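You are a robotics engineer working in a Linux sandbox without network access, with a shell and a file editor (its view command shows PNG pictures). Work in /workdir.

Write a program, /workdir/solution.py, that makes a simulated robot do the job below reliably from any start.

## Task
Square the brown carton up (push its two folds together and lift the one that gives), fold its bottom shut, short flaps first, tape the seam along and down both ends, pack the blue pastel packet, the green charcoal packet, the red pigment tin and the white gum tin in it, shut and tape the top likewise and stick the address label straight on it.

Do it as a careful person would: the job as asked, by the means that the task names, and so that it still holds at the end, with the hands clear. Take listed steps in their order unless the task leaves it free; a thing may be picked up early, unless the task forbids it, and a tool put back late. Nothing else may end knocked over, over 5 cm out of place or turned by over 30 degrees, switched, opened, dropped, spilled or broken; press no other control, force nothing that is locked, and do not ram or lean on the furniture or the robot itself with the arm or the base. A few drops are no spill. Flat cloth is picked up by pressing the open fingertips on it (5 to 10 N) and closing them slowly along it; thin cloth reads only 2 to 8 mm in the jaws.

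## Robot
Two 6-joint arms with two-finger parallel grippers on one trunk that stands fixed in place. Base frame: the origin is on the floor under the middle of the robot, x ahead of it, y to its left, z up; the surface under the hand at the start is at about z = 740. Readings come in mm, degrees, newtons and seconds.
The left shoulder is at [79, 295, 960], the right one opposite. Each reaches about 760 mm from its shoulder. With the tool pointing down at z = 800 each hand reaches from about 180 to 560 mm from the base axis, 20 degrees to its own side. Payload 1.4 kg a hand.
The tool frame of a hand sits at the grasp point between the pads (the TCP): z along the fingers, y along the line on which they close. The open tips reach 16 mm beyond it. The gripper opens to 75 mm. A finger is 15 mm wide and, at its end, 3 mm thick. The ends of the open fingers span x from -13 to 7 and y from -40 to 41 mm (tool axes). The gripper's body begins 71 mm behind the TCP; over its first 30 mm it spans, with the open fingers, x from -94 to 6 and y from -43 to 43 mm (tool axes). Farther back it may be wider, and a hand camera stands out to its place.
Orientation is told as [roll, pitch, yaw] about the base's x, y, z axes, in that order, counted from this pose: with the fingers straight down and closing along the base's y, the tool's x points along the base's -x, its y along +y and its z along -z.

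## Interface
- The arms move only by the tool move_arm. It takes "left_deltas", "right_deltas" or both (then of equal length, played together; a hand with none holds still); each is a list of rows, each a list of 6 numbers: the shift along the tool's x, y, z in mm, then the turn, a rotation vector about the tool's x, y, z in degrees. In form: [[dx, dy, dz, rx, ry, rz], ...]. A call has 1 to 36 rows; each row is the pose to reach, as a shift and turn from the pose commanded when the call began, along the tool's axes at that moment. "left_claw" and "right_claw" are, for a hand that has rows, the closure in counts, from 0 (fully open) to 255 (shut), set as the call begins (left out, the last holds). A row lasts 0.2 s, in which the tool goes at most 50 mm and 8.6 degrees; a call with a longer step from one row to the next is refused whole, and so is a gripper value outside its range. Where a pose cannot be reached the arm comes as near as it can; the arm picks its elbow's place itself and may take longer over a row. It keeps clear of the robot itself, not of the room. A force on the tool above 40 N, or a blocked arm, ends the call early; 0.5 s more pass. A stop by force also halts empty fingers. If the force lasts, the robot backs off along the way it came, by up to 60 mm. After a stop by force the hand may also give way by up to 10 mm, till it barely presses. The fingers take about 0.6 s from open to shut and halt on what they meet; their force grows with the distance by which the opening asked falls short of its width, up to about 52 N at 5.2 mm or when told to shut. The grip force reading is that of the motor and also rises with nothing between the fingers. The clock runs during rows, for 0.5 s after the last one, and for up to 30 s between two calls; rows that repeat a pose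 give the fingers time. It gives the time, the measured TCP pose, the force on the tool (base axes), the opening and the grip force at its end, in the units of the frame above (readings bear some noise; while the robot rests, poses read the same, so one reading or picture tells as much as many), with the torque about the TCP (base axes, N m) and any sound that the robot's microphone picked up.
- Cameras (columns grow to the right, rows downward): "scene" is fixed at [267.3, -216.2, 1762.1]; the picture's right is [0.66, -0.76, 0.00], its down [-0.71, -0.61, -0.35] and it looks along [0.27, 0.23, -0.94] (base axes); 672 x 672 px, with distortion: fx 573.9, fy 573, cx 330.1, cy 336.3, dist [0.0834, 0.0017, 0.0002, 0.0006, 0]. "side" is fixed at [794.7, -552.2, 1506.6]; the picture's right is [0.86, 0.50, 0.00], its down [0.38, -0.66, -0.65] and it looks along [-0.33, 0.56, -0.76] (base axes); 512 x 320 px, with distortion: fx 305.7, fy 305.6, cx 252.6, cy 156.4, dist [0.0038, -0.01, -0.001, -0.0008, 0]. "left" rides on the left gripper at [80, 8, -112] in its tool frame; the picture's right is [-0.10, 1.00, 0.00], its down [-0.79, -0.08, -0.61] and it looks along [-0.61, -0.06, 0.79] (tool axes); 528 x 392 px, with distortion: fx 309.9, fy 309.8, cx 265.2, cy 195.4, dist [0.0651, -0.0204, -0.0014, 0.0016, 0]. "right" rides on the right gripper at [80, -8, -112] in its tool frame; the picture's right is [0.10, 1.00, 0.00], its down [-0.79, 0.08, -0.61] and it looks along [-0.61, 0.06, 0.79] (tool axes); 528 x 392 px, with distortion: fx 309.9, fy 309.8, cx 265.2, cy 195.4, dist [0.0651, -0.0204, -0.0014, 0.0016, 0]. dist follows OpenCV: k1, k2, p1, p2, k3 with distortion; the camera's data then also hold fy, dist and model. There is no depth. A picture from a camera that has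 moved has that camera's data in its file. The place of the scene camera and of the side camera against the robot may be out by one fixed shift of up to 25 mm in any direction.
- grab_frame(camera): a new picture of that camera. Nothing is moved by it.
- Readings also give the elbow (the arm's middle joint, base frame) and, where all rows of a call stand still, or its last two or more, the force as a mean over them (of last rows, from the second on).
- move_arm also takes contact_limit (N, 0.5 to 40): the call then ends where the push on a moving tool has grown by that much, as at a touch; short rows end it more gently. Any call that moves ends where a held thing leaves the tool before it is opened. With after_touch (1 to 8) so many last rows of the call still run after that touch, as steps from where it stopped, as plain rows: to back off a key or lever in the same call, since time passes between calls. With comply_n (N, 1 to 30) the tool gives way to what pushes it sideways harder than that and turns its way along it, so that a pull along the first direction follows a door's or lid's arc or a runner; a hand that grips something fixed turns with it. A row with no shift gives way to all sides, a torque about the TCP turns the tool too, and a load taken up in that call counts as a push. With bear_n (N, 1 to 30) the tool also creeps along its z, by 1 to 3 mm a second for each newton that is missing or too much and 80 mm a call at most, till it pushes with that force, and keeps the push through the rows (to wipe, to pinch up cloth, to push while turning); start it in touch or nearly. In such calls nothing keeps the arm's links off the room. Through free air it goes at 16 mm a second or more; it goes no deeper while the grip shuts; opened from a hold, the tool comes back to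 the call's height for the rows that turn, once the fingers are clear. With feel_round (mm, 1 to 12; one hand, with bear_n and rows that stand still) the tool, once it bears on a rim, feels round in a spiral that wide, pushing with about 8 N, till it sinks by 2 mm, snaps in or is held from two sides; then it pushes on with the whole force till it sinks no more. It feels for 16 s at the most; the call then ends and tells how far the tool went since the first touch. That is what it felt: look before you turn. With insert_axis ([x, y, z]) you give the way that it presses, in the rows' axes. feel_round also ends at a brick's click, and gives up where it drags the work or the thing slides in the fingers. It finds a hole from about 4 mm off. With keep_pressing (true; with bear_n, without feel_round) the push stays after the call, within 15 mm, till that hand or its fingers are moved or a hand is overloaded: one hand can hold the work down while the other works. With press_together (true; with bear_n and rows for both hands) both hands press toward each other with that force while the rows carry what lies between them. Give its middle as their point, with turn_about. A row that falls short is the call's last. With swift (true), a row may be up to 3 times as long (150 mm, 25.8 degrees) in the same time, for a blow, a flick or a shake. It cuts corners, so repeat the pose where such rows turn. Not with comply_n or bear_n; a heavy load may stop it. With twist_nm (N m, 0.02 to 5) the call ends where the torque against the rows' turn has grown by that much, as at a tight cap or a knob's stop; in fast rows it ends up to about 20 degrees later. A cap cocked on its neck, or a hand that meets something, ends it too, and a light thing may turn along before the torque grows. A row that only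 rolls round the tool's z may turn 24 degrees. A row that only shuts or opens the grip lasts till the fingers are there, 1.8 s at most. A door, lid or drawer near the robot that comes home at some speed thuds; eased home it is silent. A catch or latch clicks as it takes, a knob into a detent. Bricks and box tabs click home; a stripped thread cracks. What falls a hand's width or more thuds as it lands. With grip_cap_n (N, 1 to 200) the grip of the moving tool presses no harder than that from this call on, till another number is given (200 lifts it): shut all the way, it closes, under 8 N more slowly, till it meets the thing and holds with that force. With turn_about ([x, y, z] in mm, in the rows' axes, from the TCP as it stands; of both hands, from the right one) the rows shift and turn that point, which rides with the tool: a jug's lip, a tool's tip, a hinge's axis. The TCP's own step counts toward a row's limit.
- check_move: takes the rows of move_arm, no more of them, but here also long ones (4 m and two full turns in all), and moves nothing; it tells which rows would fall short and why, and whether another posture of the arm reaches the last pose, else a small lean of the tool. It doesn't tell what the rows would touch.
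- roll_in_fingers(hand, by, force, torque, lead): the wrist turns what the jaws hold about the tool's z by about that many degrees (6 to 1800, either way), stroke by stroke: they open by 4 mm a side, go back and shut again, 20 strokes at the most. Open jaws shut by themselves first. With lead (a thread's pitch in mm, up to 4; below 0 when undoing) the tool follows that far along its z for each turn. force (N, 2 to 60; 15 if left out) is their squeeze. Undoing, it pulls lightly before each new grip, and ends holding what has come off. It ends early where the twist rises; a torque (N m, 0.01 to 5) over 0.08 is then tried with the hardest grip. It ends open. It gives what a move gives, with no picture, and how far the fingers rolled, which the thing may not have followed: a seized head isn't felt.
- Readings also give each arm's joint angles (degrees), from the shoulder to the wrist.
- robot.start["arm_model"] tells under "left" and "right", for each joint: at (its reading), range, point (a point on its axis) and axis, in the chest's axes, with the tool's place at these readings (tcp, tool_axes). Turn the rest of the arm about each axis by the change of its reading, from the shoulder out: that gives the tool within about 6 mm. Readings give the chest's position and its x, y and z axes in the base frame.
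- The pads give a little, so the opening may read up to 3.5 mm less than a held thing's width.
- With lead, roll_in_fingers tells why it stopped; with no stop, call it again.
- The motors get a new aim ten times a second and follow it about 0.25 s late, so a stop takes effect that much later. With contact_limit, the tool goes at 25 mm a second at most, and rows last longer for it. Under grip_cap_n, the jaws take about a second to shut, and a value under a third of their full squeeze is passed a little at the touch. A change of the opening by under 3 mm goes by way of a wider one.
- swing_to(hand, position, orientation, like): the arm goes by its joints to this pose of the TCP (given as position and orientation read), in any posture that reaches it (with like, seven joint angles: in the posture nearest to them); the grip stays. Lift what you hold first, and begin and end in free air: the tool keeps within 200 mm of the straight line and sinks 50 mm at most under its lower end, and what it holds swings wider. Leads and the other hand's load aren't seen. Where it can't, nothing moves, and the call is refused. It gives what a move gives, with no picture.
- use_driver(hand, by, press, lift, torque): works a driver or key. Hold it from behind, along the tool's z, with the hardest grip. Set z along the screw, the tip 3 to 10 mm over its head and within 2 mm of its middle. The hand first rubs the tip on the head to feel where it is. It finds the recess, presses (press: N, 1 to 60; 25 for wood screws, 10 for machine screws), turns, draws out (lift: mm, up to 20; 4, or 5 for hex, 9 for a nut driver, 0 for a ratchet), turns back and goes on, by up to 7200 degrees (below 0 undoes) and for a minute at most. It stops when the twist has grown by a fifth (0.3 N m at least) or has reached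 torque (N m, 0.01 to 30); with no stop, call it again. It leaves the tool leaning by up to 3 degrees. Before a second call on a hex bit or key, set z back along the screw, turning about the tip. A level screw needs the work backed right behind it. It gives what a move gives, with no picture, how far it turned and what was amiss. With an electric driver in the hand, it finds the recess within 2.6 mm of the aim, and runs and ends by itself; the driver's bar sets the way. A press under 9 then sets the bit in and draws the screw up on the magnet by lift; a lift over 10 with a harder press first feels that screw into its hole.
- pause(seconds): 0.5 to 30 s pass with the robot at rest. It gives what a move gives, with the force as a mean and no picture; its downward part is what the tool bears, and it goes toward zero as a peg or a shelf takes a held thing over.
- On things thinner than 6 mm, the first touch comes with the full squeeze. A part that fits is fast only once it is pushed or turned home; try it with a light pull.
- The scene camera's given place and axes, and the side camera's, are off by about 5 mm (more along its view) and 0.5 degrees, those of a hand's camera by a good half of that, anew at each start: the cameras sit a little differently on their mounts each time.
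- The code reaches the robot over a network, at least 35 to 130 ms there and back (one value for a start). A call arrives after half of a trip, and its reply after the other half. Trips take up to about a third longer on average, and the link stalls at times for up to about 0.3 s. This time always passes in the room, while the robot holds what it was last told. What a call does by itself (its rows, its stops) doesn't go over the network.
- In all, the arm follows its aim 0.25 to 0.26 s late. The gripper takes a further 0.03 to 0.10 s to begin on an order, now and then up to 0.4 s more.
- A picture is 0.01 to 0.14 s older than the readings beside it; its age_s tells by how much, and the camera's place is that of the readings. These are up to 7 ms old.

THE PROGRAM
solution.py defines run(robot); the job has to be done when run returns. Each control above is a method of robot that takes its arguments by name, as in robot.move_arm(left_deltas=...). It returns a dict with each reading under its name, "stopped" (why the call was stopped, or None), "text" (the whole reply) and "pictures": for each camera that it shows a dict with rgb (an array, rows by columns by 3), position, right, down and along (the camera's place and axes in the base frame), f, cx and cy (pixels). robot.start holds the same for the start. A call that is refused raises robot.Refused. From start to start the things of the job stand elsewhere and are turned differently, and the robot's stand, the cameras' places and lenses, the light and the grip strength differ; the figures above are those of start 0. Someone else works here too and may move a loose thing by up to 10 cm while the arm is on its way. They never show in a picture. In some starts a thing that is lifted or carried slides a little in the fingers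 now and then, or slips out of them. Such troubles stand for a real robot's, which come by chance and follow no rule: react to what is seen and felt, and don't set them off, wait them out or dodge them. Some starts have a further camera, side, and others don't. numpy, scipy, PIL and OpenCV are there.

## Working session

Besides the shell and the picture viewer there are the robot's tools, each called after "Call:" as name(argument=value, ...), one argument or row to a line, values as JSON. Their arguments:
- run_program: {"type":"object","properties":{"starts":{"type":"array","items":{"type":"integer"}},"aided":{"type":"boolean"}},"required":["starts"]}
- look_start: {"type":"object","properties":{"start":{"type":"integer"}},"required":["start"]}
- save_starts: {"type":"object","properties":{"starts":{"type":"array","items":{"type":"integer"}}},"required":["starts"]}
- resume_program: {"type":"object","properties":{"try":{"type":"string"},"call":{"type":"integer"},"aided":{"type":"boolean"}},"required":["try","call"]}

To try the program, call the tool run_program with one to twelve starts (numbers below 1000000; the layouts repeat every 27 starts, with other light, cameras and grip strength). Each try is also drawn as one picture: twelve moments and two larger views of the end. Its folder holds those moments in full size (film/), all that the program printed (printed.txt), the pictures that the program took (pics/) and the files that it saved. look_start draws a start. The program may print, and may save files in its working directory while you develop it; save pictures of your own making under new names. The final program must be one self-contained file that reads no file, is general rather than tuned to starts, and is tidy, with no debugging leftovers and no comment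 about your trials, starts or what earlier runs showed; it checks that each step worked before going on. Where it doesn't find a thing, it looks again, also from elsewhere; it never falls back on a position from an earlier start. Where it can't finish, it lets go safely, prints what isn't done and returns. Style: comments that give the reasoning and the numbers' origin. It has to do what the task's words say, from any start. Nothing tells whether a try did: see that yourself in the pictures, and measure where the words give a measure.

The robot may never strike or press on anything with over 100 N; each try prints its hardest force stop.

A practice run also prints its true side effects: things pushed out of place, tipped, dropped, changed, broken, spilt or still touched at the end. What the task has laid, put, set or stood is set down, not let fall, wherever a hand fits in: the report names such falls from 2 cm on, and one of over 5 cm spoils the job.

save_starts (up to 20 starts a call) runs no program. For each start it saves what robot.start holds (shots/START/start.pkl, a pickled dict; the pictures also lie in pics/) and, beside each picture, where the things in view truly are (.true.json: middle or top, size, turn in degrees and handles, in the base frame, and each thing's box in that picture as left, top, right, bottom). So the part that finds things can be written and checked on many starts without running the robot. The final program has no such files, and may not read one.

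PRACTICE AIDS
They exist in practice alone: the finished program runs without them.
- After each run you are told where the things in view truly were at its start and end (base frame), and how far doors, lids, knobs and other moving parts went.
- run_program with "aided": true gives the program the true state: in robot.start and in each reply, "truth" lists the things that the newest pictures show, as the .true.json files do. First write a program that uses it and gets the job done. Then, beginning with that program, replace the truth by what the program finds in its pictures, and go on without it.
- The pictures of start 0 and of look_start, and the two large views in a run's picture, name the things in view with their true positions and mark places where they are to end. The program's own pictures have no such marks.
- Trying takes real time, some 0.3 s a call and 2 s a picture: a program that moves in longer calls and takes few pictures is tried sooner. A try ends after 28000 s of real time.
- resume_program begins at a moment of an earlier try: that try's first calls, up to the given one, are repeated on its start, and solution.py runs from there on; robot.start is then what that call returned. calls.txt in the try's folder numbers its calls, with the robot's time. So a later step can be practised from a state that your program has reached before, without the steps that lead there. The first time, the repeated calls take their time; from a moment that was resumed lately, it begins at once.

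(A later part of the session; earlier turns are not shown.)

```bash
cd /workdir; cat src/87_taping.py src/95_run.py src/92_label.py
```

```text
# ---------------------------------------------------------------- taping

NOSE_DOWN = np.array([-Z, X, -Y]).T
# The roller's way round the carton: its place along the seam and over the carton's middle, the lean of the gun's
# handle toward the left end, and its push along the seam and up.  It has a radius of 12 mm and lays the tape where it
# presses with over 3 N.  The arm is too soft to follow an edge, so each push fades out toward a place just round it.
RollerKey = namedtuple("RollerKey", "along height lean push lift")
FIRST_HALF = [RollerKey(*key) for key in ((160, 10, -20, 0, 0), (141, 3, -20, 0, 0), (135.5, 2, -20, -5, 0),
                                          (135.5, 42, -15, -5, 0), (117, 69, -10, 0, 0), (113, 66, -8, 0, -6.5),
                                          (-20, 66, 0, 0, -6.5))]
SECOND_HALF = [RollerKey(*key) for key in ((-60, 66, 22, 0, -6), (-92, 66, 46, 0, -5.5), (-141, 36, 50, 0, 0),
                                           (-135.5, 32, 50, 4.5, 0), (-135.5, 2, 50, 4.5, -1))]
# Tipped back up, the gun brings its blade on to the tape.
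CUT, CLEAR = RollerKey(-135.5, 2, 28, 3, 0), RollerKey(-165, 10, 42, 0, 0)
# Where the left fingertips hold the flaps down: astride the seam, and then on the far flap alone.
ON_SEAM, HOLDING_PUSH = vec(-80, 0, HEIGHT / 2 + BOARD), 15


def roller_goal(pose, key, grasp):
    """The right hand's goal for a key of the roller's way, with the carton at a pose."""
    place, axes = chained(pose, (vec(key.along, 0, key.height), about(1, -key.lean) @ NOSE_DOWN @ grasp[1]))
    return Goal(place, axes, pose[1] @ vec(key.push, 0, key.lift))


def seam_holds(pose):
    return [chained(pose, (ON_SEAM, about(1, -lean) @ DOWN)) for lean in (36, 30, 42, 24, 50)]


def choose_taping_spot(scene, lower):
    """Where the right hand can lead the gun along the whole seam while the left one holds the carton."""
    x, y, yaw = grid(np.arange(370, 540, 10.0), np.arange(-170, 20, 15.0), np.arange(-62, -25, 4.0))
    spots, arms = on_table(x, y, yaw), scene.body.arms
    poses, others = standing(spots, 90, lower, (90, 90)).pose, scene.parts("carton", "gun", *GOODS)
    gunner, room = holding_gun(copy(arms["right"]), TAPING_GRASP), Room(others, Room.CLOSE_GUARD)
    rolling = np.min([ease(gunner, *roller_goal(poses, key, TAPING_GRASP)[:2], room, HANDLE)
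                      for key in (*FIRST_HALF[::2], *SECOND_HALF[1::3], CUT, CLEAR)], 0)
    holding = np.max([ease(arms["left"], *hold, Room(others), 75) for hold in seam_holds(poses)], 0)
    outline = carried(spots, FOOTPRINT)
    spare = np.minimum(free_plan([corners_of(part) for part in others])(outline).min(-1) - 30,
                       outline[..., 0].min(-1) - scene.edges[0] + 30)
    # Near the middle, both hands also reach the long flaps and the end walls well.
    liking = -((x - 420) / 130) ** 2 - ((y + 70) / 80) ** 2 - ((yaw + 40) / 22) ** 2
    k = best_of(2 * rolling + holding + np.minimum(spare, 0) / 8 + liking, "tape the carton")
    return spots[0][k], spots[1][k]


def side_holds(scene, grasp):
    """Goals at which the shut left fingertips press on the far flap, clear of the gun's further way.

    The best comes first; each further one leaves more room between the right hand and the left arm.
    """
    left, right, pose = *scene.body.arms.values(), scene.things["carton"].pose
    postures = np.array([right.joints(*roller_goal(pose, key, grasp)[:2])[0] for key in (FIRST_HALF[-1], *SECOND_HALF, CUT)])
    gunners, wrists = [right.balls(q) for q in postures], right.chain(postures)
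    (axes, liking), alongs = cone(-Z, 76, 4000), np.arange(-90, 40, 30)
    places = carried(pose, vec(*[(along, 65, ON_SEAM[2]) for along in alongs]))
    # Held down near its middle, the carton is the least apt to turn.
    scores = np.array([ease(left, place, axes, scene.room(), touching=True) + liking / 2 - abs(along) / 150
                       for place, along in zip(places, alongs)])
    elbow_room = np.zeros(scores.shape)
    for place, score, room in zip(places, scores, elbow_room):
        able = np.isfinite(score)
        q, raised = (left.joints(place + up * Z, axes[able])[0] for up in (0, 25))
        down = left.balls(q, 0)
        gaps = np.min([ball_gap(left.balls(raised, 0), gunners[0]), *[ball_gap(down, gunner) for gunner in gunners]], 0)
        room[able] = cdist(left.chain(q).points[:, 2], wrists.place + wrists.axes @ vec(-44, 0, -81)).min(1)
        # The robot keeps a hand some 170 mm from the other arm's elbow.
        score[able] += np.where(gaps > 8, np.minimum(gaps / 12, 3) + np.minimum(room[able] - 200, 0) / 20, -np.inf)
    while True:
        i, k = best_of(scores, "hold the carton beside the gun")
        yield Goal(places[i], axes[k], -HOLDING_PUSH * Z)
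        scores[elbow_room < elbow_room[i, k] + 10] = -np.inf


def tape_seam(scene):
    """Run tape up the right end, along the seam and down the left end, and cut it."""
    body, arm = scene.body, scene.body.arms["right"]
    fetch_gun(scene)

    def roller(*keys):
        return [roller_goal(scene.things["carton"].pose, key, grasp) for key in keys]

    def roll(key, hold):
        """Go on to a key.  Gives the roller's place in the carton's axes."""
        goal, = roller(key)
        # The left hand takes up much of the roller's push, which the table's friction alone would barely hold.
        body.move({"right": goal, "left": hold._replace(force=hold.force - goal.force * vec(0.6, 0.6, 0.5))}, step=8, rows=4)
        scene.check_hold("right")
        if not key.push and not key.lift:
            body.settle("right", within=4)
        return carried(inverse(scene.things["carton"].pose), body.pose("right")[0])[0]

    def check_on_seam(place):
        if abs(place[1]) > 18 or abs(place[2] - FIRST_HALF[-1].height) > 14:
            raise GiveUp("the roller is not on the seam")

    def let_go(hold):
        body.move({"left": [Goal(hold.place + 5 * Z), Goal(hold.place + 40 * Z)]}, rows=2)

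    grasp = TAPING_GRASP
    body.travel({"right": roller(RollerKey(170, 130, -10, 0, 0))[0]}, scene.room())
    scene.check_hold("right")
    grasp = true_grasp(scene)
    scene.in_hand["right"] = scene.in_hand["right"]._replace(grasp=grasp)
    holding_gun(arm, grasp)
    carton = see_carton(scene, hands=("left", "left"))

    holds = seam_holds(carton.pose)
    hold = Goal(*holds[best_of([ease(body.arms["left"], place[None], axes[None], scene.room("carton"), 75)[0]
                                for place, axes in holds], "hold the seam")[0]], -HOLDING_PUSH * Z)
    body.travel({"left": Goal(hold.place + 80 * Z, hold.axes)}, scene.room(), {"left": 75})
    body.settle("left")
    scene.carton_doubts = [carton, folded(carton, LONG, 90)]
    body.move({"left": [Goal(hold.place + 42 * Z), Goal(hold.place + 20 * Z, None, -5 * Z), hold]}, rows=3)
    scene.things["carton"] = scene.carton_doubts[-1]

    body.move({"right": roller(RollerKey(175, 60, -15, 0, 0), FIRST_HALF[0])}, step=15)
    body.settle("right")
    body.heard.clear()
    for key in FIRST_HALF[1:]:
        place = roll(key, hold)
        if key.push:
            # The roller feels where the end wall really is.
            slid = min(0, place[0] - key.along + 3) * scene.things["carton"].axes[:, 0]
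            scene.things["carton"] = scene.things["carton"].changed(np.r_[slid, np.zeros(12)])
        if key.lift:
            check_on_seam(place)

    # While the roller keeps the flaps down, the left hand looks at the carton again and gets out of the gun's way.
    let_go(hold)
    carton = see_carton(scene, 8, 0, 0, ("left",))
    scene.carton_doubts = [carton]
    check_on_seam(carried(inverse(carton.pose), body.pose("right")[0])[0])
    body.grip("left", 0)
    for hold in side_holds(scene, grasp):
        body.travel({"left": Goal(hold.place + 25 * Z, hold.axes)}, scene.room())
        body.move({"left": [Goal(hold.place + 4 * Z), hold._replace(force=0.8 * hold.force)]}, rows=3)
        if body.allowed("right", roller(*SECOND_HALF, CUT, CLEAR)):
            break
        let_go(hold)
    for key in SECOND_HALF:
        roll(key, hold)
    for lean in (CUT.lean, CUT.lean - 10, CUT.lean - 20):
        if "snap" not in body.heard:
            roll(CUT._replace(lean=lean), hold)
    roll(CLEAR, hold)
    let_go(hold)
    put_gun_back(scene)


def tape_shows(scene, hand):
    """Whether tape lies along that hand's half of the seam and down its end: it is more orange than the board beside it."""
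    carton, s, views = scene.things["carton"], SIDE[hand], []
    points = vec(*[(s * along, 0, HEIGHT / 2 + BOARD) for along in range(5, 116, 10)],
                 *[(s * (LENGTH / 2 + BOARD), 0, HEIGHT / 2 - down) for down in range(6, 27, 4)])
    taped = np.zeros(len(points), bool)
    scene.step_aside(other(hand))
    for _ in range(4):
        views.append(view := scene.look(hand, carried(carton.pose, points[~taped]), distances=(220, 360), unlike=views))
        found = scene.eyes.fit(carton, [view], sliding(carton, 4, 2))
        pixels, depth = view.project(scene.eyes.camera(view), carried(found.pose, points[:, None] + np.outer((-45, -8, 8, 45), Y)))
        warm = tones(view.sample(view.image, pixels)[..., :3])[1]
        # The tape's redness stands out by about 0.5.
        taped |= view.shows(pixels, depth).all(1) & (warm[:, 1:3].min(1) - warm[:, ::3].mean(1) > 0.2)
        if min(taped[:12].mean(), taped[12:].mean()) > 0.8:
            return True
    return False


# ---------------------------------------------------------------- the job

def draw_back(scene):
    """End all pushes and raise the hands off the work; turning the shoulders up is possible from any posture."""
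    body = scene.body
    body.move({hand: Goal(*body.pose(hand)) for hand in HANDS}, rows=2)
    for hand in HANDS:
        if hand not in scene.in_hand:
            body.grip(hand, body.opening(hand) + 15)
    body.play({hand: (between(body.q(hand), body.q(hand) - vec(0, 16, -4, 0, 0, 0), 8).clip(*RANGE.T), np.zeros((8, 3)))
               for hand in HANDS})


def recover(scene):
    """After a mishap: put back what the hands still hold, and find what they have lost or may have moved."""
    for hand in [hand for hand in scene.in_hand if not scene.holds(hand)]:
        scene.lost[hand] = scene.in_hand.pop(hand), scene.body.pose(hand)[0]
        scene.body.arms[hand].empty()
    draw_back(scene)
    for hand, held in list(scene.in_hand.items()):
        if held.name == "gun":
            put_gun_back(scene)
        elif held.name in GOODS:
            place, axes = chained(held.thing.pose, held.grasp)
            scene.body.travel({hand: Goal(place + 55 * Z, axes)}, scene.room())
            set_down(scene, hand, held.thing.pose)
    if scene.carton_doubts:
        find_carton(scene)
    for hand, (held, place) in list(scene.lost.items()):
        areas = [(hand, patch(*spot[:2], 250, 250)) for spot in (place, held.thing.place, place)]
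        scene.body.grip(hand, 75)
        scene.hunt(held.name, [], areas + WHOLE_TABLE)
        del scene.lost[hand]


def attempt(scene, step, *details):
    """Do a step, and again after a mishap."""
    for count in range(4):
        try:
            if count:
                recover(scene)
            return step(scene, *details)
        except GiveUp as mishap:
            if count == 3:
                raise
            print(f"{mishap}; trying again")


def find_everything(scene):
    survey(scene)
    choose_places(scene)


def clear_the_table(scene):
    for name in sorted(GOODS, key=lambda name: norm(scene.things[name].place - shoulder("left"))):
        attempt(scene, park, name)


def square_up(scene):
    if scene.things["carton"].shape[CORNER] < 10:
        lay_out(scene)
    if scene.things["carton"].shape[CORNER] < 82:
        press_open(scene, 142)
        if see_carton(scene, 15, 8, 0).shape[CORNER] < 82:
            raise GiveUp("the carton sprang back")


def stand_carton(scene):
    if scene.things["carton"].build is lying_carton_parts:
        stand_up(scene)
        see_carton(scene, 15)


def fold_flaps(scene, creasing, least):
    crease(scene, creasing)
    if see_carton(scene).shape[TOP][list(creasing.flaps.values())].min() < least:
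        raise GiveUp("a flap sprang back")


def fold_short_flaps(scene):
    slide_to(scene, scene.folding_spot, 100 if scene.turned_over else 45)
    fold_flaps(scene, SHORT, 70)


def fold_long_flaps(scene):
    slide_to(scene, scene.taping_spots["top" if scene.turned_over else "bottom"], 20)
    fold_flaps(scene, LONG, 35)


def tape_shut(scene):
    tape_seam(scene)
    flaps = see_carton(scene, flaps=4).shape[TOP]
    if flaps[::2].min() < 82 or not all(tape_shows(scene, hand) for hand in HANDS):
        raise GiveUp("the tape does not show all along the seam and down both ends")
    scene.things["carton"].shape[TOP] = 90


def pack_goods(scene):
    for name in GOODS:
        if name not in scene.packed:
            slide_to(scene, scene.packing_spot, 25 if scene.packed else 15)
            attempt(scene, pack, name)


def return_gun(scene):
    shift_gun(scene, tuple(part[None] for part in scene.gun_home), 0)


JOB = [("find the things", find_everything), ("clear the table", clear_the_table), ("square the carton up", square_up),
       ("stand the carton up", stand_carton), ("fold the short bottom flaps", fold_short_flaps),
       ("fold the long bottom flaps", fold_long_flaps), ("tape the bottom", tape_shut), ("turn the carton over", turn_over),
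       ("pack the goods", pack_goods), ("fold the short top flaps", fold_short_flaps),
       ("fold the long top flaps", fold_long_flaps), ("tape the top", tape_shut), ("put the gun back", return_gun),
       ("stick the label on", stick_label)]


# ---------------------------------------------------------------- the label

# Where the fingertips hold the label: 14 mm in from the end that overhangs the feeder by 33 mm.
PINCH = vec(0, -43, 0)
# From there it reaches 100 mm, and droops by about so many degrees more than the fingers slope.
LABEL_REACH, DROOP = 100, 11
# At this slope of the fingers, the gripper's body stays clear of the carton's top.
LAYING_SLOPE = 35
# Its place, as the instruction card shows it: on the near flap, with its length along the seam.
LABEL_ON_CARTON = vec(0, -40, HEIGHT / 2 + BOARD), rz(-90)
# The label is pressed on at these points in turn, from its far end to the held one and from its middle outward.
DABS = vec(*[(x, y, 0) for y in np.linspace(51, -51, 7) for x in (0, 16, 32, -16, -32)])
LABEL_STRIP = block(-38, 38, 0, 28.5, -0.3, 0.3)


def held_label_parts(pose, shape):
    """The label hanging from its pinched point.  shape: how it has slid and turned in the fingers, and its droop."""
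    pose = stepped(pose, vec(*shape[:2], 0, 0, 0, shape[2]))
    edge, parts = carried(pose, vec(0, -57, 0) - PINCH), []
    for share in (0.2, 0.9, 1.2, 1.3):
        parts.append(Part(LABEL_STRIP, (edge.ravel(), pose[1] @ about(0, -share * shape[3])), "pale"))
        edge = edge + 28.5 * parts[-1].pose[1][:, 1]
    return parts


def laying_way(spot, chord):
    """The pose of the label's pinched point as it swings down about the far end, which touches first and sticks."""
    return chained(spot, (57 * Y + about(0, -chord) @ (-LABEL_REACH * Y), about(0, -LAYING_SLOPE)))


def choose_pinch(scene):
    """The fingers' axes on the label, and the slope at which they take it; the less it is bent and skewed the better."""
    skew, flip, slope = grid(np.arange(-30, 31, 10), [0, 180], np.arange(5, 46, 5))
    grips, label = rz(skew) @ axes_from(Y, X) @ rz(flip), scene.things["label"]
    scores = [ease(scene.body.arms["left"], carried(label.pose, PINCH - back * Y), label.axes @ about(0, -slope) @ grips,
                   scene.room("label", "carton"), 30) for back in (0, 45)]
    k = best_of(np.min(scores, 0) - slope / 20 - np.abs(skew) / 30, "take the label")
    return grips[k], slope[k]


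def labelling_spot(scene, grip, pinching):
    """The nearest spot at which the carton is clear of the left hand at the feeder, and suits it for laying the label."""
    arm, carton, others = scene.body.arms["left"], scene.things["carton"], scene.parts("carton")
    here = *carton.place[:2], heading(carton.axes[:, 0])
    x, y, yaw = (np.r_[now, values] for now, values in
                 zip(here, grid(np.arange(360, 540, 15.0), np.arange(-290, 0, 15.0), np.arange(-90, -29, 10.0))))
    spots, (centres, radii) = on_table(x, y, yaw), arm.balls(arm.joints(*pinching)[0], 30)
    poses, outline = standing(spots, 90, (90, 90), (90, 90)).pose, carried(spots, FOOTPRINT)
    beyond = np.abs(carried(inverse(poses), centres.reshape(-1, 3))) - (vec(LENGTH, WIDTH, HEIGHT) / 2 + BOARD)
    from_hand = (norm(beyond.clip(min=0)) - np.tile(radii, len(centres))).min(-1)
    # On its way there it keeps clear of the other things, and the fingertips need room at its ends.
    gap, now = free_plan([corners_of(part) for part in others]), outline[0]
    from_things = np.min([gap(now + share * (outline - now)).min(-1) for share in (0.3, 0.6, 1)], 0)
    reach = norm((carried(spots, LENGTH / 2 * X)[:, 0] - shoulder("right"))[:, :2])
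    spare = np.min([from_hand - 25, from_things - min(30, from_things[0]), outline[..., 0].min(-1) - scene.edges[0] + 30,
                    545 - reach], 0)
    laying = [ease(arm, place, axes @ grip, Room(others)) for place, axes in
              (laying_way(chained(poses, LABEL_ON_CARTON), chord) for chord in (0, 60))]
    merit = np.min(laying, 0) + np.minimum(spare, 0) / 5 - norm(outline - now).max(-1) / 300
    while True:
        k, = best_of(merit, "label the carton")
        with suppress(GiveUp):
            if k == 0 or carrying_ways(scene, sliding_poses(carton, (spots[0][k], spots[1][k]))):
                return spots[0][k], spots[1][k]
        merit[norm(outline - outline[k]).max(-1) < 25] = -np.inf


def take_label(scene):
    """Peel the label off the feeder, one finger over it and one under it."""
    body, (grip, slope) = scene.body, choose_pinch(scene)

    def at(back=0, up=0):
        return Goal(*chained(scene.things["label"].pose, (PINCH + vec(0, -back, up), about(0, -slope) @ grip)))

    slide_to(scene, labelling_spot(scene, grip, poses_between(at(45), at(), 3)), 15)
    scene.step_aside("right")
    # From close by, a label that fills the picture no longer looks whiter than the rest.
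    scene.things["label"] = Thing(rigid((LABEL, "pale")), scene.things["label"].pose)
    scene.look("left", outline_of(scene.things["label"]), distances=(190, 330))
    unmoved = scene.confirm("label", "left")
    scene.things["feeder"] = Thing(feeder_parts, chained(scene.things["label"].pose, inverse(LABEL_ON_FEEDER)))
    if not unmoved:
        raise GiveUp("the label was no longer in its place")
    body.travel({"left": at(45)}, scene.room(), {"left": 30})
    body.settle("left")
    body.move({"left": at()}, step=10)
    body.settle("left")
    body.grip("left", 0, rows=5, grip_cap_n=200)
    body.move({"left": [at(0, 6), at(10, 20), at(30, 45), at(55, 75)]}, step=7)
    scene.in_hand["left"] = Held("label", scene.things.pop("label"), (ORIGIN, grip), 0)
    outline = outline_of(Thing(held_label_parts, (ORIGIN, np.eye(3)), (0, 0, 0, DROOP)))
    body.arms["left"].held = np.c_[outline @ grip + TIP, np.full(len(outline), 4)]


def label_in_fingers(scene, grip):
    """The grasp that the left hand truly has on the label, as the right camera shows it."""
    tips, views = scene.body.pose("left"), []
    label = Thing(held_label_parts, (tips[0], tips[1] @ grip.T), (0, 0, 0, DROOP))
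    for count in range(5):
        views.append(scene.look("right", outline_of(label)[::3], distances=(220, 360), unlike=views))
        if count:
            found = scene.eyes.fit(label, views, np.r_[0, 0, 2, 3, 3, 0, 5, 5, 6, 4])
            if found.share > 0.5:
                return chained(inverse(stepped((ORIGIN, np.eye(3)), vec(*found.shape[:2], 0, 0, 0, found.shape[2]))),
                               (ORIGIN, grip))
    scene.body.arms["left"].empty()
    scene.things["label"] = scene.in_hand.pop("left").thing
    raise GiveUp("the label was not seen in the fingers")


def dabbing_axes(scene, spot):
    """How the shut right fingers stand to press all over the label, clear of the left hand that still holds it."""
    right, left = scene.body.arms["right"], scene.body.arms["left"].balls(scene.body.q("left"))
    axes, liking = cone(-Z, 50, 4000)
    score = liking + np.min([ease(right, place, axes, scene.room(), touching=True)
                             for place in carried(spot, DABS[[2, 4, -3, -1]])], 0)
    able = np.isfinite(score)
    gaps = np.min([ball_gap(right.balls(right.joints(place, axes[able])[0], 0), left) for place in carried(spot, DABS[15:20])], 0)
    score[able] += np.where(gaps > 8, np.minimum(gaps / 12, 2), -np.inf)
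    return axes[best_of(score, "press the label on")]


def stick_label(scene):
    """Lay the label on the carton with the left hand, and press it on all over with the right one."""
    body = scene.body
    if "left" not in scene.in_hand:
        take_label(scene)
    grip, chords = scene.in_hand["left"].grasp[1], np.linspace(LAYING_SLOPE + DROOP + 4, 4, 6)
    place, axes = laying_way(chained(scene.things["carton"].pose, LABEL_ON_CARTON), chords[0])
    body.travel({"left": Goal(place + 35 * Z, axes @ grip)}, scene.room())
    body.settle("left")
    grasp = label_in_fingers(scene, grip)
    spot = chained(see_carton(scene, 4, 0, 0, ("right", "right"), from_here=True).pose, LABEL_ON_CARTON)
    first, *way = (Goal(*chained(laying_way(spot, chord), grasp)) for chord in chords)
    body.move({"left": first._replace(place=first.place + 8 * Z)}, step=8)
    body.settle("left", within=1)
    body.move({"left": [first, *way]}, step=6)
    body.arms["left"].held = NOTHING

    def dabs(points):
        return [goal for place in carried(spot, points)
                for goal in (Goal(place + 9 * Z), Goal(place, None, -6 * Z), Goal(place, None, -6 * Z), Goal(place + 9 * Z))]

    body.grip("right", 0)
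    body.travel({"right": Goal(carried(spot, DABS[0])[0] + 30 * Z, dabbing_axes(scene, spot))}, scene.room())
    body.settle("right")
    body.move({"right": dabs(DABS[:20]) + dabs(DABS[15:16])[:2]}, rows=2)
    # The glue clings to the lower finger, which is drawn out from under the label while the right hand holds that down.
    body.move({"left": Goal(way[-1].place + 4 * Z)}, {"left": 9}, rows=3)
    del scene.in_hand["left"]
    body.move({"left": [Goal(way[-1].place - back * spot[1][:, 1] + up * Z) for back, up in ((22, 5), (50, 25))]}, step=4)
    body.move({"right": dabs(DABS[15:16])[-1]}, rows=2)
    scene.step_aside("left")
    body.move({"right": dabs(DABS[20:])}, rows=2)
    body.move({"right": Goal(body.aim("right").place + 40 * Z)})
    body.grip("right", 75)
    label, views = Thing(rigid((LABEL, "pale")), spot), []
    for _ in range(2):
        views.append(scene.look("right", corners_of(label.parts()[0]), distances=(220, 360), unlike=views))
    found = scene.eyes.fit(label, views, sliding(label, 6, 4))
    if found.share < 0.5 or abs(wrap(heading(found.axes[:, 0]) - heading(spot[1][:, 0]))) > 8:
        raise GiveUp("the label was not seen lying straight on the carton")
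```

```bash
cd /workdir; for s in 1 4 6 7 8 9 10 11 12 13 14 15; do echo "== $s"; grep -E '!|STOP' runs/060_start$s/log.txt | cut -c1-170 | head -20; done
```

```text
== 1
1191.6 STOP stopped in row 22 (right hand): the force on the tool passed its limit at 40 N (the readings are from after the stop); the commanded pose is now the measured 
1204.1 STOP None [('left hand out of reach, approached as far as the arm can', 'row 5 (row 5: the arm would meet the other arm; short by 9.0 mm and 2.0 degrees)')] [array
1205.1 STOP None [('left hand out of reach, approached as far as the arm can', 'row 1 (row 1: the arm would meet the other arm; short by 28.0 mm and 5.0 degrees)')] [arra
1206.0 STOP None [('left hand out of reach, approached as far as the arm can', 'row 1 (row 1: the arm would meet the other arm; short by 12.0 mm and 3.0 degrees)')] [arra
1212.2 STOP None [('left hand out of reach, approached as far as the arm can', 'row 1 (row 1: the arm would meet the other arm; short by 13.0 mm and 3.0 degrees)')] [arra
1213.3 STOP None [('right hand out of reach, approached as far as the arm can', 'row 1 (row 1: the arm would meet the other arm; short by 20.0 mm and 5.0 degrees)')] [arr
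1214.3 STOP None [('right hand out of reach, approached as far as the arm can', 'row 1 (row 1: the arm would meet the other arm; short by 34.0 mm and 7.0 degrees)')] [arr
== 4
841.2 STOP None [('left hand out of reach, approached as far as the arm can', "row 8 (row 8: the arm would meet the robot's body; short by 5.0 mm and 2.0 degrees)")] [arr
843.1 STOP None [('left hand out of reach, approached as far as the arm can', "row 2 (row 2: the arm would meet the robot's body; short by 5.0 mm and 1.0 degrees)")] [arr
== 6
== 7
103.9 ! shift_good the blue packet was no longer in its place
201.0 STOP stopped in row 7 (left hand): the force on the tool passed its limit at 40 N (the readings are from after the stop); the commanded pose is now the measured one
201.0 ! press_open a move was stopped: stopped in row 7 (left hand): the force on the tool passed its limit at 40 N (the readings are from after the stop); the commanded 
270.5 STOP stopped in row 5 (left hand): the force on the tool passed its limit at 40 N (the readings are from after the stop); the commanded pose is now the measured one
270.5 ! press_open a move was stopped: stopped in row 5 (left hand): the force on the tool passed its limit at 40 N (the readings are from after the stop); the commanded 
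341.6 STOP stopped in row 3 (left hand): the force on the tool passed its limit at 40 N (the readings are from after the stop); the commanded pose is now the measured one
341.6 ! press_open a move was stopped: stopped in row 3 (left hand): the force on the tool passed its limit at 40 N (the readings are from after the stop); the commanded 
416.8 STOP stopped in row 3 (left hand): the force on the tool passed its limit at 40 N (the readings are from after the stop); the commanded pose is now the measured one
416.8 ! press_open a move was stopped: stopped in row 3 (left hand): the force on the tool passed its limit at 40 N (the readings are from after the stop); the commanded 
== 8
== 9
151.3 ! shift_good the red tin was no longer in its place
== 10
794.9 ! pack the green packet was no longer in its place
== 11
1344.1 STOP stopped in row 32 (right hand): the force on the tool passed its limit at 40 N (the readings are from after the stop); the commanded pose is now the measured 
1405.7 ! take_label the label was not found
1441.4 ! take_label the label was not found
== 12
229.7 STOP None [('right hand out of reach, approached as far as the arm can', "row 1 (row 1: the arm can't take that pose from this posture; short by 0.0 mm and 5.0 degr
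919.6 ! shift_good the red tin was no longer in its place
919.6 ! pack the red tin was no longer in its place
1209.0 STOP stopped in row 3 (right hand): the arm was blocked; the commanded pose is now the measured one [] [array([ 38.,  23.,   0., 109.,  12.,  89.,  -2.]), array([ 
1213.6 STOP stopped in row 3 (right hand): the arm was blocked; the commanded pose is now the measured one [] [array([ 38.,  22.,   0., 109.,  13.,  89.,  -2.]), array([ 
== 13
717.7 ! pack the white tin was no longer in its place
992.6 STOP None [('right hand out of reach, approached as far as the arm can', 'row 8 (row 8: the arm would meet the other arm; short by 7.0 mm and 1.0 degrees)')] [array
993.5 STOP None [('right hand out of reach, approached as far as the arm can', 'row 1 (row 1: the arm would meet the other arm; short by 16.0 mm and 4.0 degrees)')] [arra
998.4 STOP None [('right hand out of reach, approached as far as the arm can', 'row 3 (row 3: the arm would meet the other arm; short by 7.0 mm and 1.0 degrees)')] [array
999.4 STOP None [('left hand out of reach, approached as far as the arm can', 'row 1 (row 1: the arm would meet the other arm; short by 22.0 mm and 3.0 degrees)')] [array
== 14
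220.4 STOP None [('right hand out of reach, approached as far as the arm can', "row 1 (row 1: the arm can't take that pose from this posture; short by 0.0 mm and 5.0 degr
381.6 STOP stopped in row 27 (right hand): the arm was blocked; the commanded pose is now the measured one [] [array([ 10.,   6.,   0.,  89.,  75.,  65., -35.]), array([-
383.3 STOP stopped in row 3 (right hand): the arm was blocked; the commanded pose is now the measured one [] [array([ 10.,   6.,   0.,  89.,  75.,  65., -35.]), array([-5
383.3 ! recover a move was stopped: stopped in row 3 (right hand): the arm was blocked; the commanded pose is now the measured one
424.4 STOP stopped in row 27 (right hand): the arm was blocked; the commanded pose is now the measured one [] [array([-50., -12.,   0.,  96.,  54.,  91.,   1.]), array([-
466.4 STOP stopped in row 27 (right hand): the arm was blocked; the commanded pose is now the measured one [] [array([-50., -12.,   0.,  95.,  56.,  90.,  -1.]), array([-
== 15
552.7 ! pack the blue packet was no longer in its place
```

```bash
cd /workdir; cat src/50_motion.py; cat dev/flow.py
```

```text
# ---------------------------------------------------------------- moving

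class GiveUp(Exception):
    """A step could not be done."""


def fixed(shape):
    return Part(shape, (ORIGIN, np.eye(3)), None)


class Room:
    """What the arms must keep clear of, as boxes."""

    # The robot's own bench, which carries the arms, and the space over it that the robot guards:
    # with room to spare, and as closely as check_move shows it.
    BENCH = fixed(block(-200, 170, -390, 390, 0, 919))
    WIDE_GUARD = [fixed(block(-200, 110, -120, 120, 0, 1050))]
    CLOSE_GUARD = [fixed(block(-200, 10, -150, 150, 0, 1150)), fixed(block(5, 115, 245, 355, 0, 1030))]

    def __init__(self, parts, guard=WIDE_GUARD):
        parts = [self.BENCH, *guard, *parts]
        self.axes = np.hstack([part.pose[1] for part in parts]).astype(np.float32)
        self.middles = np.hstack([part.pose[0] @ part.pose[1] + part.shape.middle for part in parts]).astype(np.float32)
        self.halves = np.hstack([part.shape.half for part in parts]).astype(np.float32)

    def gaps(self, centres, radii):
        """Distance of each ball from the nearest box or the table."""
        over = np.abs(centres.astype(np.float32) @ self.axes - self.middles) - self.halves
        x, y, z = (np.maximum(over[..., k::3], 0) for k in range(3))
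        return np.minimum(np.sqrt((x * x + y * y + z * z).min(-1)), centres[..., 2] - TABLE) - radii


def ball_gap(a, b):
    """Least distance between two sets of balls."""
    squares = (a[0] ** 2).sum(-1)[..., :, None] + (b[0] ** 2).sum(-1)[..., None, :] - 2 * a[0] @ transposed(b[0])
    return (np.sqrt(np.maximum(squares, 0)) - a[1][:, None] - b[1]).min((-1, -2))


def other(hand):
    return HANDS[hand == "left"]


# About how many mm the hand's farthest point goes for a degree of each joint.
SWEEP = vec(8, 8, 7, 4.5, 3.5, 2)
# The joints' stiffness in N m per degree, their friction in degrees (a fixed part and a part per N m),
# and how far they sink for each N m of gravity; all from comparing commands with readings.
STIFFNESS = np.radians(vec(80, 80, 80, 10, 10, 10))
FRICTION, FRICTION_RISE = vec(0.33, 0.16, 0.56, 0.8, 0.85, 0.85), vec(0.13, 0.18, 0.13, 1, 1, 1)
SINKING = vec(0, 0.035, 0.05, 0.1, 0.65, 0.3)
# A row may go 50 mm and 8.6 degrees.
ROW_SHIFT, ROW_TURN, MOST_ROWS = 46, 8.1, 36

Goal = namedtuple("Goal", "place axes force", defaults=(None, ORIGIN))


def between(a, b, n):
    return a + np.outer(np.arange(1, n + 1) / n, b - a)


def find_way(start, end, gap, margin):
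    """Postures from start to end, joined by straight lines on which gap(postures) stays over the margin.

    Near an end that is itself closer than that, no more is asked than to draw away.
    """
    ends = np.array([start, end])
    at_ends = gap(ends) - 1.5

    def distance(a, b):
        return norm((a - b) * SWEEP)

    def free_part(a, b):
        way = between(a, b, int(distance(a, b) / 18) + 1)
        need = np.minimum(margin, (at_ends + 0.12 * distance(way[:, None], ends)).min(1))
        return way[:np.r_[gap(way) < need, True].argmax()], len(way)

    def free(a, b):
        way, n = free_part(a, b)
        return len(way) == n

    if free(start, end):
        return [end]
    rng = np.random.default_rng(0)
    trees = [[start], [end]]
    parents = [[-1], [-1]]

    def grow(k, target):
        i = int(np.argmin(distance(np.array(trees[k]), target)))
        way, n = free_part(trees[k][i], target)
        for q in way[::-4][::-1]:
            trees[k].append(q)
            parents[k].append(i)
            i = len(trees[k]) - 1
        return i, len(way) == n

    def branch(k, i):
        return [] if i < 0 else branch(k, parents[k][i]) + [trees[k][i]]

    for count in range(600):
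        k = count % 2
        target = trees[k][rng.integers(len(trees[k]))] + rng.normal(0, 18, 6) - vec(0, 8, 0, 0, 0, 0)
        i = grow(k, target.clip(RANGE[:, 0] + 2, RANGE[:, 1] - 2))[0]
        j, met = grow(1 - k, trees[k][i])
        if met:
            way = (branch(k, i) + branch(1 - k, j)[-2::-1])[::1 - 2 * k]
            break
    else:
        return None
    for sweep in range(3):
        if sweep:
            way = [start, *np.vstack([between(a, b, 5) for a, b in zip(way, way[1:])])]
        short, i = [way[0]], 0
        while i < len(way) - 1:
            i = next((j for j in range(len(way) - 1, i + 1, -1) if free(way[i], way[j])), i + 1)
            short.append(way[i])
        way = short
    return way[1:]


class Drive:
    """What one arm has been told, and the allowance for its soft, sticking joints."""

    def __init__(self, arm, q):
        self.arm = arm
        self.aim = q                    # the joint readings that are wanted
        self.sent = q                   # the joint angles that are commanded
        self.force = ORIGIN             # the wanted push on the work
        self.sense = np.zeros(6)        # the way in which each joint moved last
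        self.trim = np.zeros(6)
        self.sure = True                # whether the robot is known to count from the same command
        # Learnt for each joint: the error of FRICTION as a share of it, and a fixed offset.
        self.learnt = np.zeros((6, 2))
        self.doubt = np.tile(np.diag([0.2, 0.3]) ** 2, (6, 1, 1))

    def allowances(self, q, force):
        """The lead that holds posture and force, and the further lead that overcomes friction."""
        c = nominal_chain(self.arm.hand, q)
        bare, loaded = gravity_torques(c, NO_LOAD), gravity_torques(c, self.arm.load)
        push = torques(c, c.place + c.axes @ self.arm.point, force)
        lead = (push + bare - loaded) / STIFFNESS - SINKING * bare + self.learnt[:, 1] + self.trim
        return lead, (FRICTION + FRICTION_RISE * np.abs(loaded - push)) * (1 + self.learnt[:, 0])

    def commands(self, qs, forces):
        lead, friction = self.allowances(qs, forces)
        senses = []
        for step in np.diff(np.vstack([self.aim, qs]), axis=0):
            self.sense = np.where(np.abs(step) > 0.02, np.sign(step), self.sense)
            senses.append(self.sense)
        self.aim, self.force = qs[-1], forces[-1]
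        return (qs + lead + friction * senses).clip(RANGE[:, 0] + 0.3, RANGE[:, 1] - 0.3)

    def learn(self, q, moved):
        """One Kalman step for each joint that has come to rest after a clear move through free air."""
        row = np.c_[self.sense * self.allowances(q, ORIGIN)[1], np.ones(6)] * moved[:, None]
        self.doubt = self.doubt + np.diag([0.02, 0.04]) ** 2
        gain = apply(self.doubt, row)
        gain /= ((gain * row).sum(1) + 0.25 ** 2)[:, None]
        self.learnt += gain * (self.aim - q).clip(-3, 3)[:, None]
        self.doubt = self.doubt - gain[:, :, None] * (row[:, None, :] @ self.doubt)

    def felt(self, q):
        """The push on the work, from how far the joints lag behind their commands."""
        c = nominal_chain(self.arm.hand, q)
        lead, friction = self.allowances(q, ORIGIN)
        J = np.cross(c.hinges, c.place + c.axes @ self.arm.point - c.points) / 1000 / STIFFNESS[:, None]
        return np.linalg.lstsq(J / friction[:, None], (self.sent - q - lead) / friction, rcond=None)[0]


class Body:
    """The two arms, moved by goals for their true tool poses."""

    def __init__(self, robot):
        self.robot, self.reply = robot, robot.start
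        self.arms = {hand: Arm(hand) for hand in HANDS}
        self.drives = {hand: Drive(self.arms[hand], self.q(hand)) for hand in HANDS}
        self.heard = []

    def q(self, hand):
        return np.array(self.reply[hand + "_joint angles"], float)[JOINTS]

    def pose(self, hand):
        return self.arms[hand].pose(self.q(hand))

    def aim(self, hand):
        return Goal(*self.arms[hand].pose(self.drives[hand].aim), self.drives[hand].force)

    def felt(self, hand):
        return self.drives[hand].felt(self.q(hand))

    def opening(self, hand):
        return self.reply[hand + "_opening"]

    def note(self, reply):
        self.reply = reply
        self.heard += re.findall(r"rip|snap|thud", str(reply.get("heard", "")))

    def wait(self, seconds):
        self.note(self.robot.pause(seconds=seconds))

    def send(self, commands, openings=None, **options):
        """Play rows of commanded joint angles.  False if the robot ended the move early."""
        ways = {hand: np.vstack([self.drives[hand].sent, qs]) for hand, qs in commands.items()}
        splits = 1
        for hand, way in ways.items():
            c = nominal_chain(hand, way)
            steps = pose_step((c.place[:-1], c.axes[:-1]), (c.place[1:], c.axes[1:]))
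            splits = np.maximum(splits, np.ceil(np.maximum(norm(steps[:, :3]) / ROW_SHIFT, norm(steps[:, 3:]) / ROW_TURN)))
        ways = {hand: np.vstack([between(a, b, int(n)) for a, b, n in zip(way, way[1:], splits)])
                for hand, way in ways.items()}
        for hand, opening in (openings or {}).items():
            self.arms[hand].opening = max(opening, 0)
            options[hand + "_claw"] = int(round(255 * (1 - np.clip(opening, 0, 75) / 75)))
        for first in range(0, int(splits.sum()), MOST_ROWS):
            for hand, way in ways.items():
                rows, drive = way[first:first + MOST_ROWS], self.drives[hand]
                options[hand + "_deltas"] = pose_step(nominal_chain(hand, drive.sent), nominal_chain(hand, rows)).tolist()
                drive.sent = rows[-1]
            self.note(self.robot.move_arm(**options))
            if self.reply["stopped"] or any("out of reach" in key for key in self.reply):
                # From here on the robot counts from about where the hands are.
                for hand, drive in self.drives.items():
                    drive.sure = False
                    if hand in ways:
                        drive.aim = drive.sent = self.q(hand)
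                        drive.force, drive.trim = ORIGIN, np.zeros(6)
                return False
        return True

    def agree(self, hand):
        """Rows count from the last command, which a stop leaves in doubt.  A swing is given outright and ends that."""
        drive = self.drives[hand]
        place, axes = nominal_chain(hand, drive.sent)[:2]
        angles = Rotation.from_matrix(axes @ DOWN).as_euler("xyz", degrees=True)
        with suppress(self.robot.Refused):
            self.note(self.robot.swing_to(hand=hand, position=place.tolist(), orientation=angles.tolist(),
                                          like=np.insert(drive.sent, 2, 0).tolist()))
            drive.sure = not self.reply["stopped"]

    def allowed(self, hand, goals):
        """Whether the robot would take a hand through the goals, with the other arm standing as it does."""
        drive = copy(self.drives[hand])
        places, axes, forces = map(np.array, zip(*goals))
        commands = drive.commands(self.arms[hand].joints(places, axes)[0], forces)
        rows = pose_step(nominal_chain(hand, drive.sent), nominal_chain(hand, commands))
        return "other arm" not in self.robot.check_move(**{hand + "_deltas": rows.tolist()})["text"]

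    def play(self, ways, openings=None, **options):
        """Follow, for each hand, rows of (wanted joint readings, wanted push); the shorter way waits at its end."""
        n = max(len(qs) for qs, _ in ways.values())
        padded = {hand: [np.pad(rows, ((0, n - len(rows)), (0, 0)), "edge") for rows in way] for hand, way in ways.items()}
        return self.send({hand: self.drives[hand].commands(*way) for hand, way in padded.items()}, openings, **options)

    def move(self, goals, openings=None, step=25, rows=1, rest=0, **options):
        """Straight lines through each hand's goals, all hands keeping in step.

        A line takes at least so many rows, none longer than step; rest adds rows that stand still.
        """
        goals = {hand: [way] if isinstance(way, Goal) else list(way) for hand, way in goals.items()}
        last = {hand: self.aim(hand) for hand in goals}
        lines = {hand: [] for hand in goals}
        for stage in zip(*goals.values()):
            stage = {hand: goal._replace(axes=last[hand].axes) if goal.axes is None else goal
                     for hand, goal in zip(goals, stage)}
            steps = {hand: pose_step(last[hand], goal) for hand, goal in stage.items()}
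            n = int(np.ceil(max(rows, *(max(norm(s[:3]) / step, norm(s[3:]) / 7) for s in steps.values()))))
            for hand, goal in stage.items():
                lines[hand].append((*stepped(last[hand], between(np.zeros(6), steps[hand], n)),
                                    between(last[hand].force, goal.force, n)))
            last = stage
        ways = {}
        for hand, line in lines.items():
            places, axes, forces = (np.concatenate(column + (column[-1][-1:],) * rest) for column in zip(*line))
            qs, margins = self.arms[hand].joints(places, axes)
            if margins.min() < -8:
                raise GiveUp(f"the {hand} hand cannot reach {places[margins.argmin()].round()}")
            ways[hand] = qs.clip(RANGE[:, 0], RANGE[:, 1]), forces
        if not self.play(ways, openings, **options) and self.reply["stopped"]:
            raise GiveUp("a move was stopped: " + self.reply["stopped"])

    def grip(self, hand, opening, rows=3, **options):
        return self.send({hand: [self.drives[hand].sent] * rows}, {hand: opening}, **options)

    def settle(self, *hands, within=1.5):
        """Take out what is left between aim and reading, in free air."""
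        for _ in range(3):
            commands = {}
            for hand in hands:
                drive = self.drives[hand]
                miss = drive.aim - self.q(hand)
                if norm(self.aim(hand).place - self.pose(hand)[0]) > within or np.abs(miss).max() > 1:
                    far = np.abs(miss) * SWEEP > 0.8
                    drive.trim = drive.trim + far * miss * np.where(np.sign(miss) == drive.sense, 0.9, 0.3)
                    drive.sense = np.where(far, np.sign(miss), drive.sense)
                    commands[hand] = drive.commands(np.tile(drive.aim, (2, 1)), np.tile(drive.force, (2, 1)))
            if not commands:
                return
            self.send(commands)

    def gap_function(self, hand, room, beside):
        """How near postures of one arm come to the room and to the other arm at the posture beside."""
        others = self.arms[other(hand)].balls(beside)

        def gap(qs):
            balls = self.arms[hand].balls(qs)
            return np.minimum(room.gaps(*balls).min(-1), ball_gap(balls, others) - 8)
        return gap

    def paced(self, hand, way):
        """Rows along a chain of postures, slower at its corners so that they are not cut."""
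        rows = []
        for a, b in zip([self.drives[hand].aim, *way], way):
            fine = nominal_chain(hand, np.vstack([a, between(a, b, 8)]))
            steps = pose_step((fine.place[:-1], fine.axes[:-1]), (fine.place[1:], fine.axes[1:]))
            n = int(8 * max(norm(steps[:, :3]).max() / 43, norm(steps[:, 3:]).max() / 7.6)) + 1
            rows.append(a + np.outer(np.r_[np.arange(0.5, n), n] / n, b - a))
        return np.vstack(rows)

    def travel(self, targets, room, openings=None, margin=20):
        """Take the hands through free air to postures or goals, together where that is safe."""
        targets = {hand: self.arms[hand].joints(*target[:2])[0] if isinstance(target, Goal) else target
                   for hand, target in targets.items()}
        targets = {hand: q.clip(RANGE[:, 0] + 0.5, RANGE[:, 1] - 0.5) for hand, q in targets.items()
                   if hand in (openings or {}) or np.abs(q - self.drives[hand].aim).max() > 0.1}
        for hand in targets:
            if not self.drives[hand].sure:
                self.agree(hand)
        if not targets:
            return
        for hand, opening in (openings or {}).items():
            if opening < self.arms[hand].opening - 30:
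                self.grip(hand, opening, rows=1)
            self.arms[hand].opening = max(opening, self.arms[hand].opening)
        for order in (list(targets), list(targets)[::-1])[:len(targets)]:
            now, ways = {hand: self.drives[hand].aim for hand in HANDS}, {}
            for hand in order:
                gap = self.gap_function(hand, room, now[other(hand)])
                way = gap(targets[hand]) > -4 and find_way(now[hand], targets[hand], gap, margin)
                if not way:
                    break
                ways[hand], now[hand] = self.paced(hand, way), targets[hand]
            else:
                break
        else:
            raise GiveUp("no free way for the " + " and ".join(targets) + " hand")
        if len(ways) == 2:
            # The second hand sets off as early as it can without meeting the first.
            first, second = order
            for delay in (*range(0, len(ways[first]), 3), len(ways[first])):
                late = np.vstack([np.tile(self.drives[second].aim, (delay, 1)), ways[second]])
                n = max(len(late), len(ways[first]))
                both = [self.arms[hand].balls(np.pad(qs, ((0, n - len(qs)), (0, 0)), "edge"))
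                        for hand, qs in ((first, ways[first]), (second, late))]
                gaps = ball_gap(*both)
                if gaps.min() > min(40, gaps[0] - 3, gaps[-1] - 3):
                    break
            ways[second] = late
        for hand in ways:
            self.drives[hand].trim = np.zeros(6)
        if self.play({hand: (qs, np.zeros((len(qs), 3))) for hand, qs in ways.items()}, openings):
            for hand, qs in ways.items():
                self.drives[hand].learn(self.q(hand), np.abs(qs[-1] - qs[max(0, len(qs) - 6)]) > 1.5)
        elif self.reply["stopped"] or margin > 25:
            raise GiveUp("a move through free air was stopped")
        else:
            self.travel(targets, room, openings, margin + 20)

    def carry_low(self, hand, goal, room):
        """Take what the hand holds to above the goal, no higher than needed, so that a slip would do no harm."""
        here, gap = self.aim(hand), self.gap_function(hand, room, self.drives[other(hand)].aim)
        for rise in (16, 35, 60, 100):
            level = max(goal.place[2] + rise, here.place[2])
            start, end = (Goal(vec(*pose.place[:2], level), pose.axes) for pose in (here, goal))
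            q, margin = self.arms[hand].joints(*poses_between(start, end, 30))
            if margin.min() > 0 and gap(q).min() > min(8, gap(q[[0, -1]]).min() - 1):
                return self.move({hand: [start, end]}, step=25)
        self.move({hand: Goal(here.place + 40 * Z)})
        self.travel({hand: Goal(goal.place + 55 * Z, goal.axes)}, room)
for n in('draw_near','shift_good','drag','press_open','crease','carry_carton','ready_gun','take_gun','put_gun','pack','recover','find_carton','take_label'): traced(n)
WATCH[0]=('roll',)
_ag=Body.agree
def agree(s,h):
    a=s.q(h); _ag(s,h); log('agree',h,s.drives[h].sure,s.q(h)-a,s.q(h)-s.drives[h].aim)
Body.agree=agree
_al=Body.allowed
def allowed(s,h,g):
    r=_al(s,h,g); log('allowed',r,s.q('left').round()); return r
Body.allowed=allowed
def lt():
    t=TRUTH.get('address label'); c,R,_=ctruth()
    if not t or c is None: return None
    U=rz(heading(R[:,0])); return 'label',I((t['centre']-c)@U),'yaw',round(wrap(t['yaw']-heading(R[:,0]),180)),'tilt',t['tilt'],t['foot_top_z'],round(NOW[0]-t['t'])
def stages(scene,upto=99):
    for k,(name,f) in enumerate(JOB[:upto]):
        if k>=getattr(scene,'done',0):
            attempt(scene,f); scene.done=k+1; checkpoint(scene,'%02d'%k); pr(scene.body,name,[])
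    log(lt())
```

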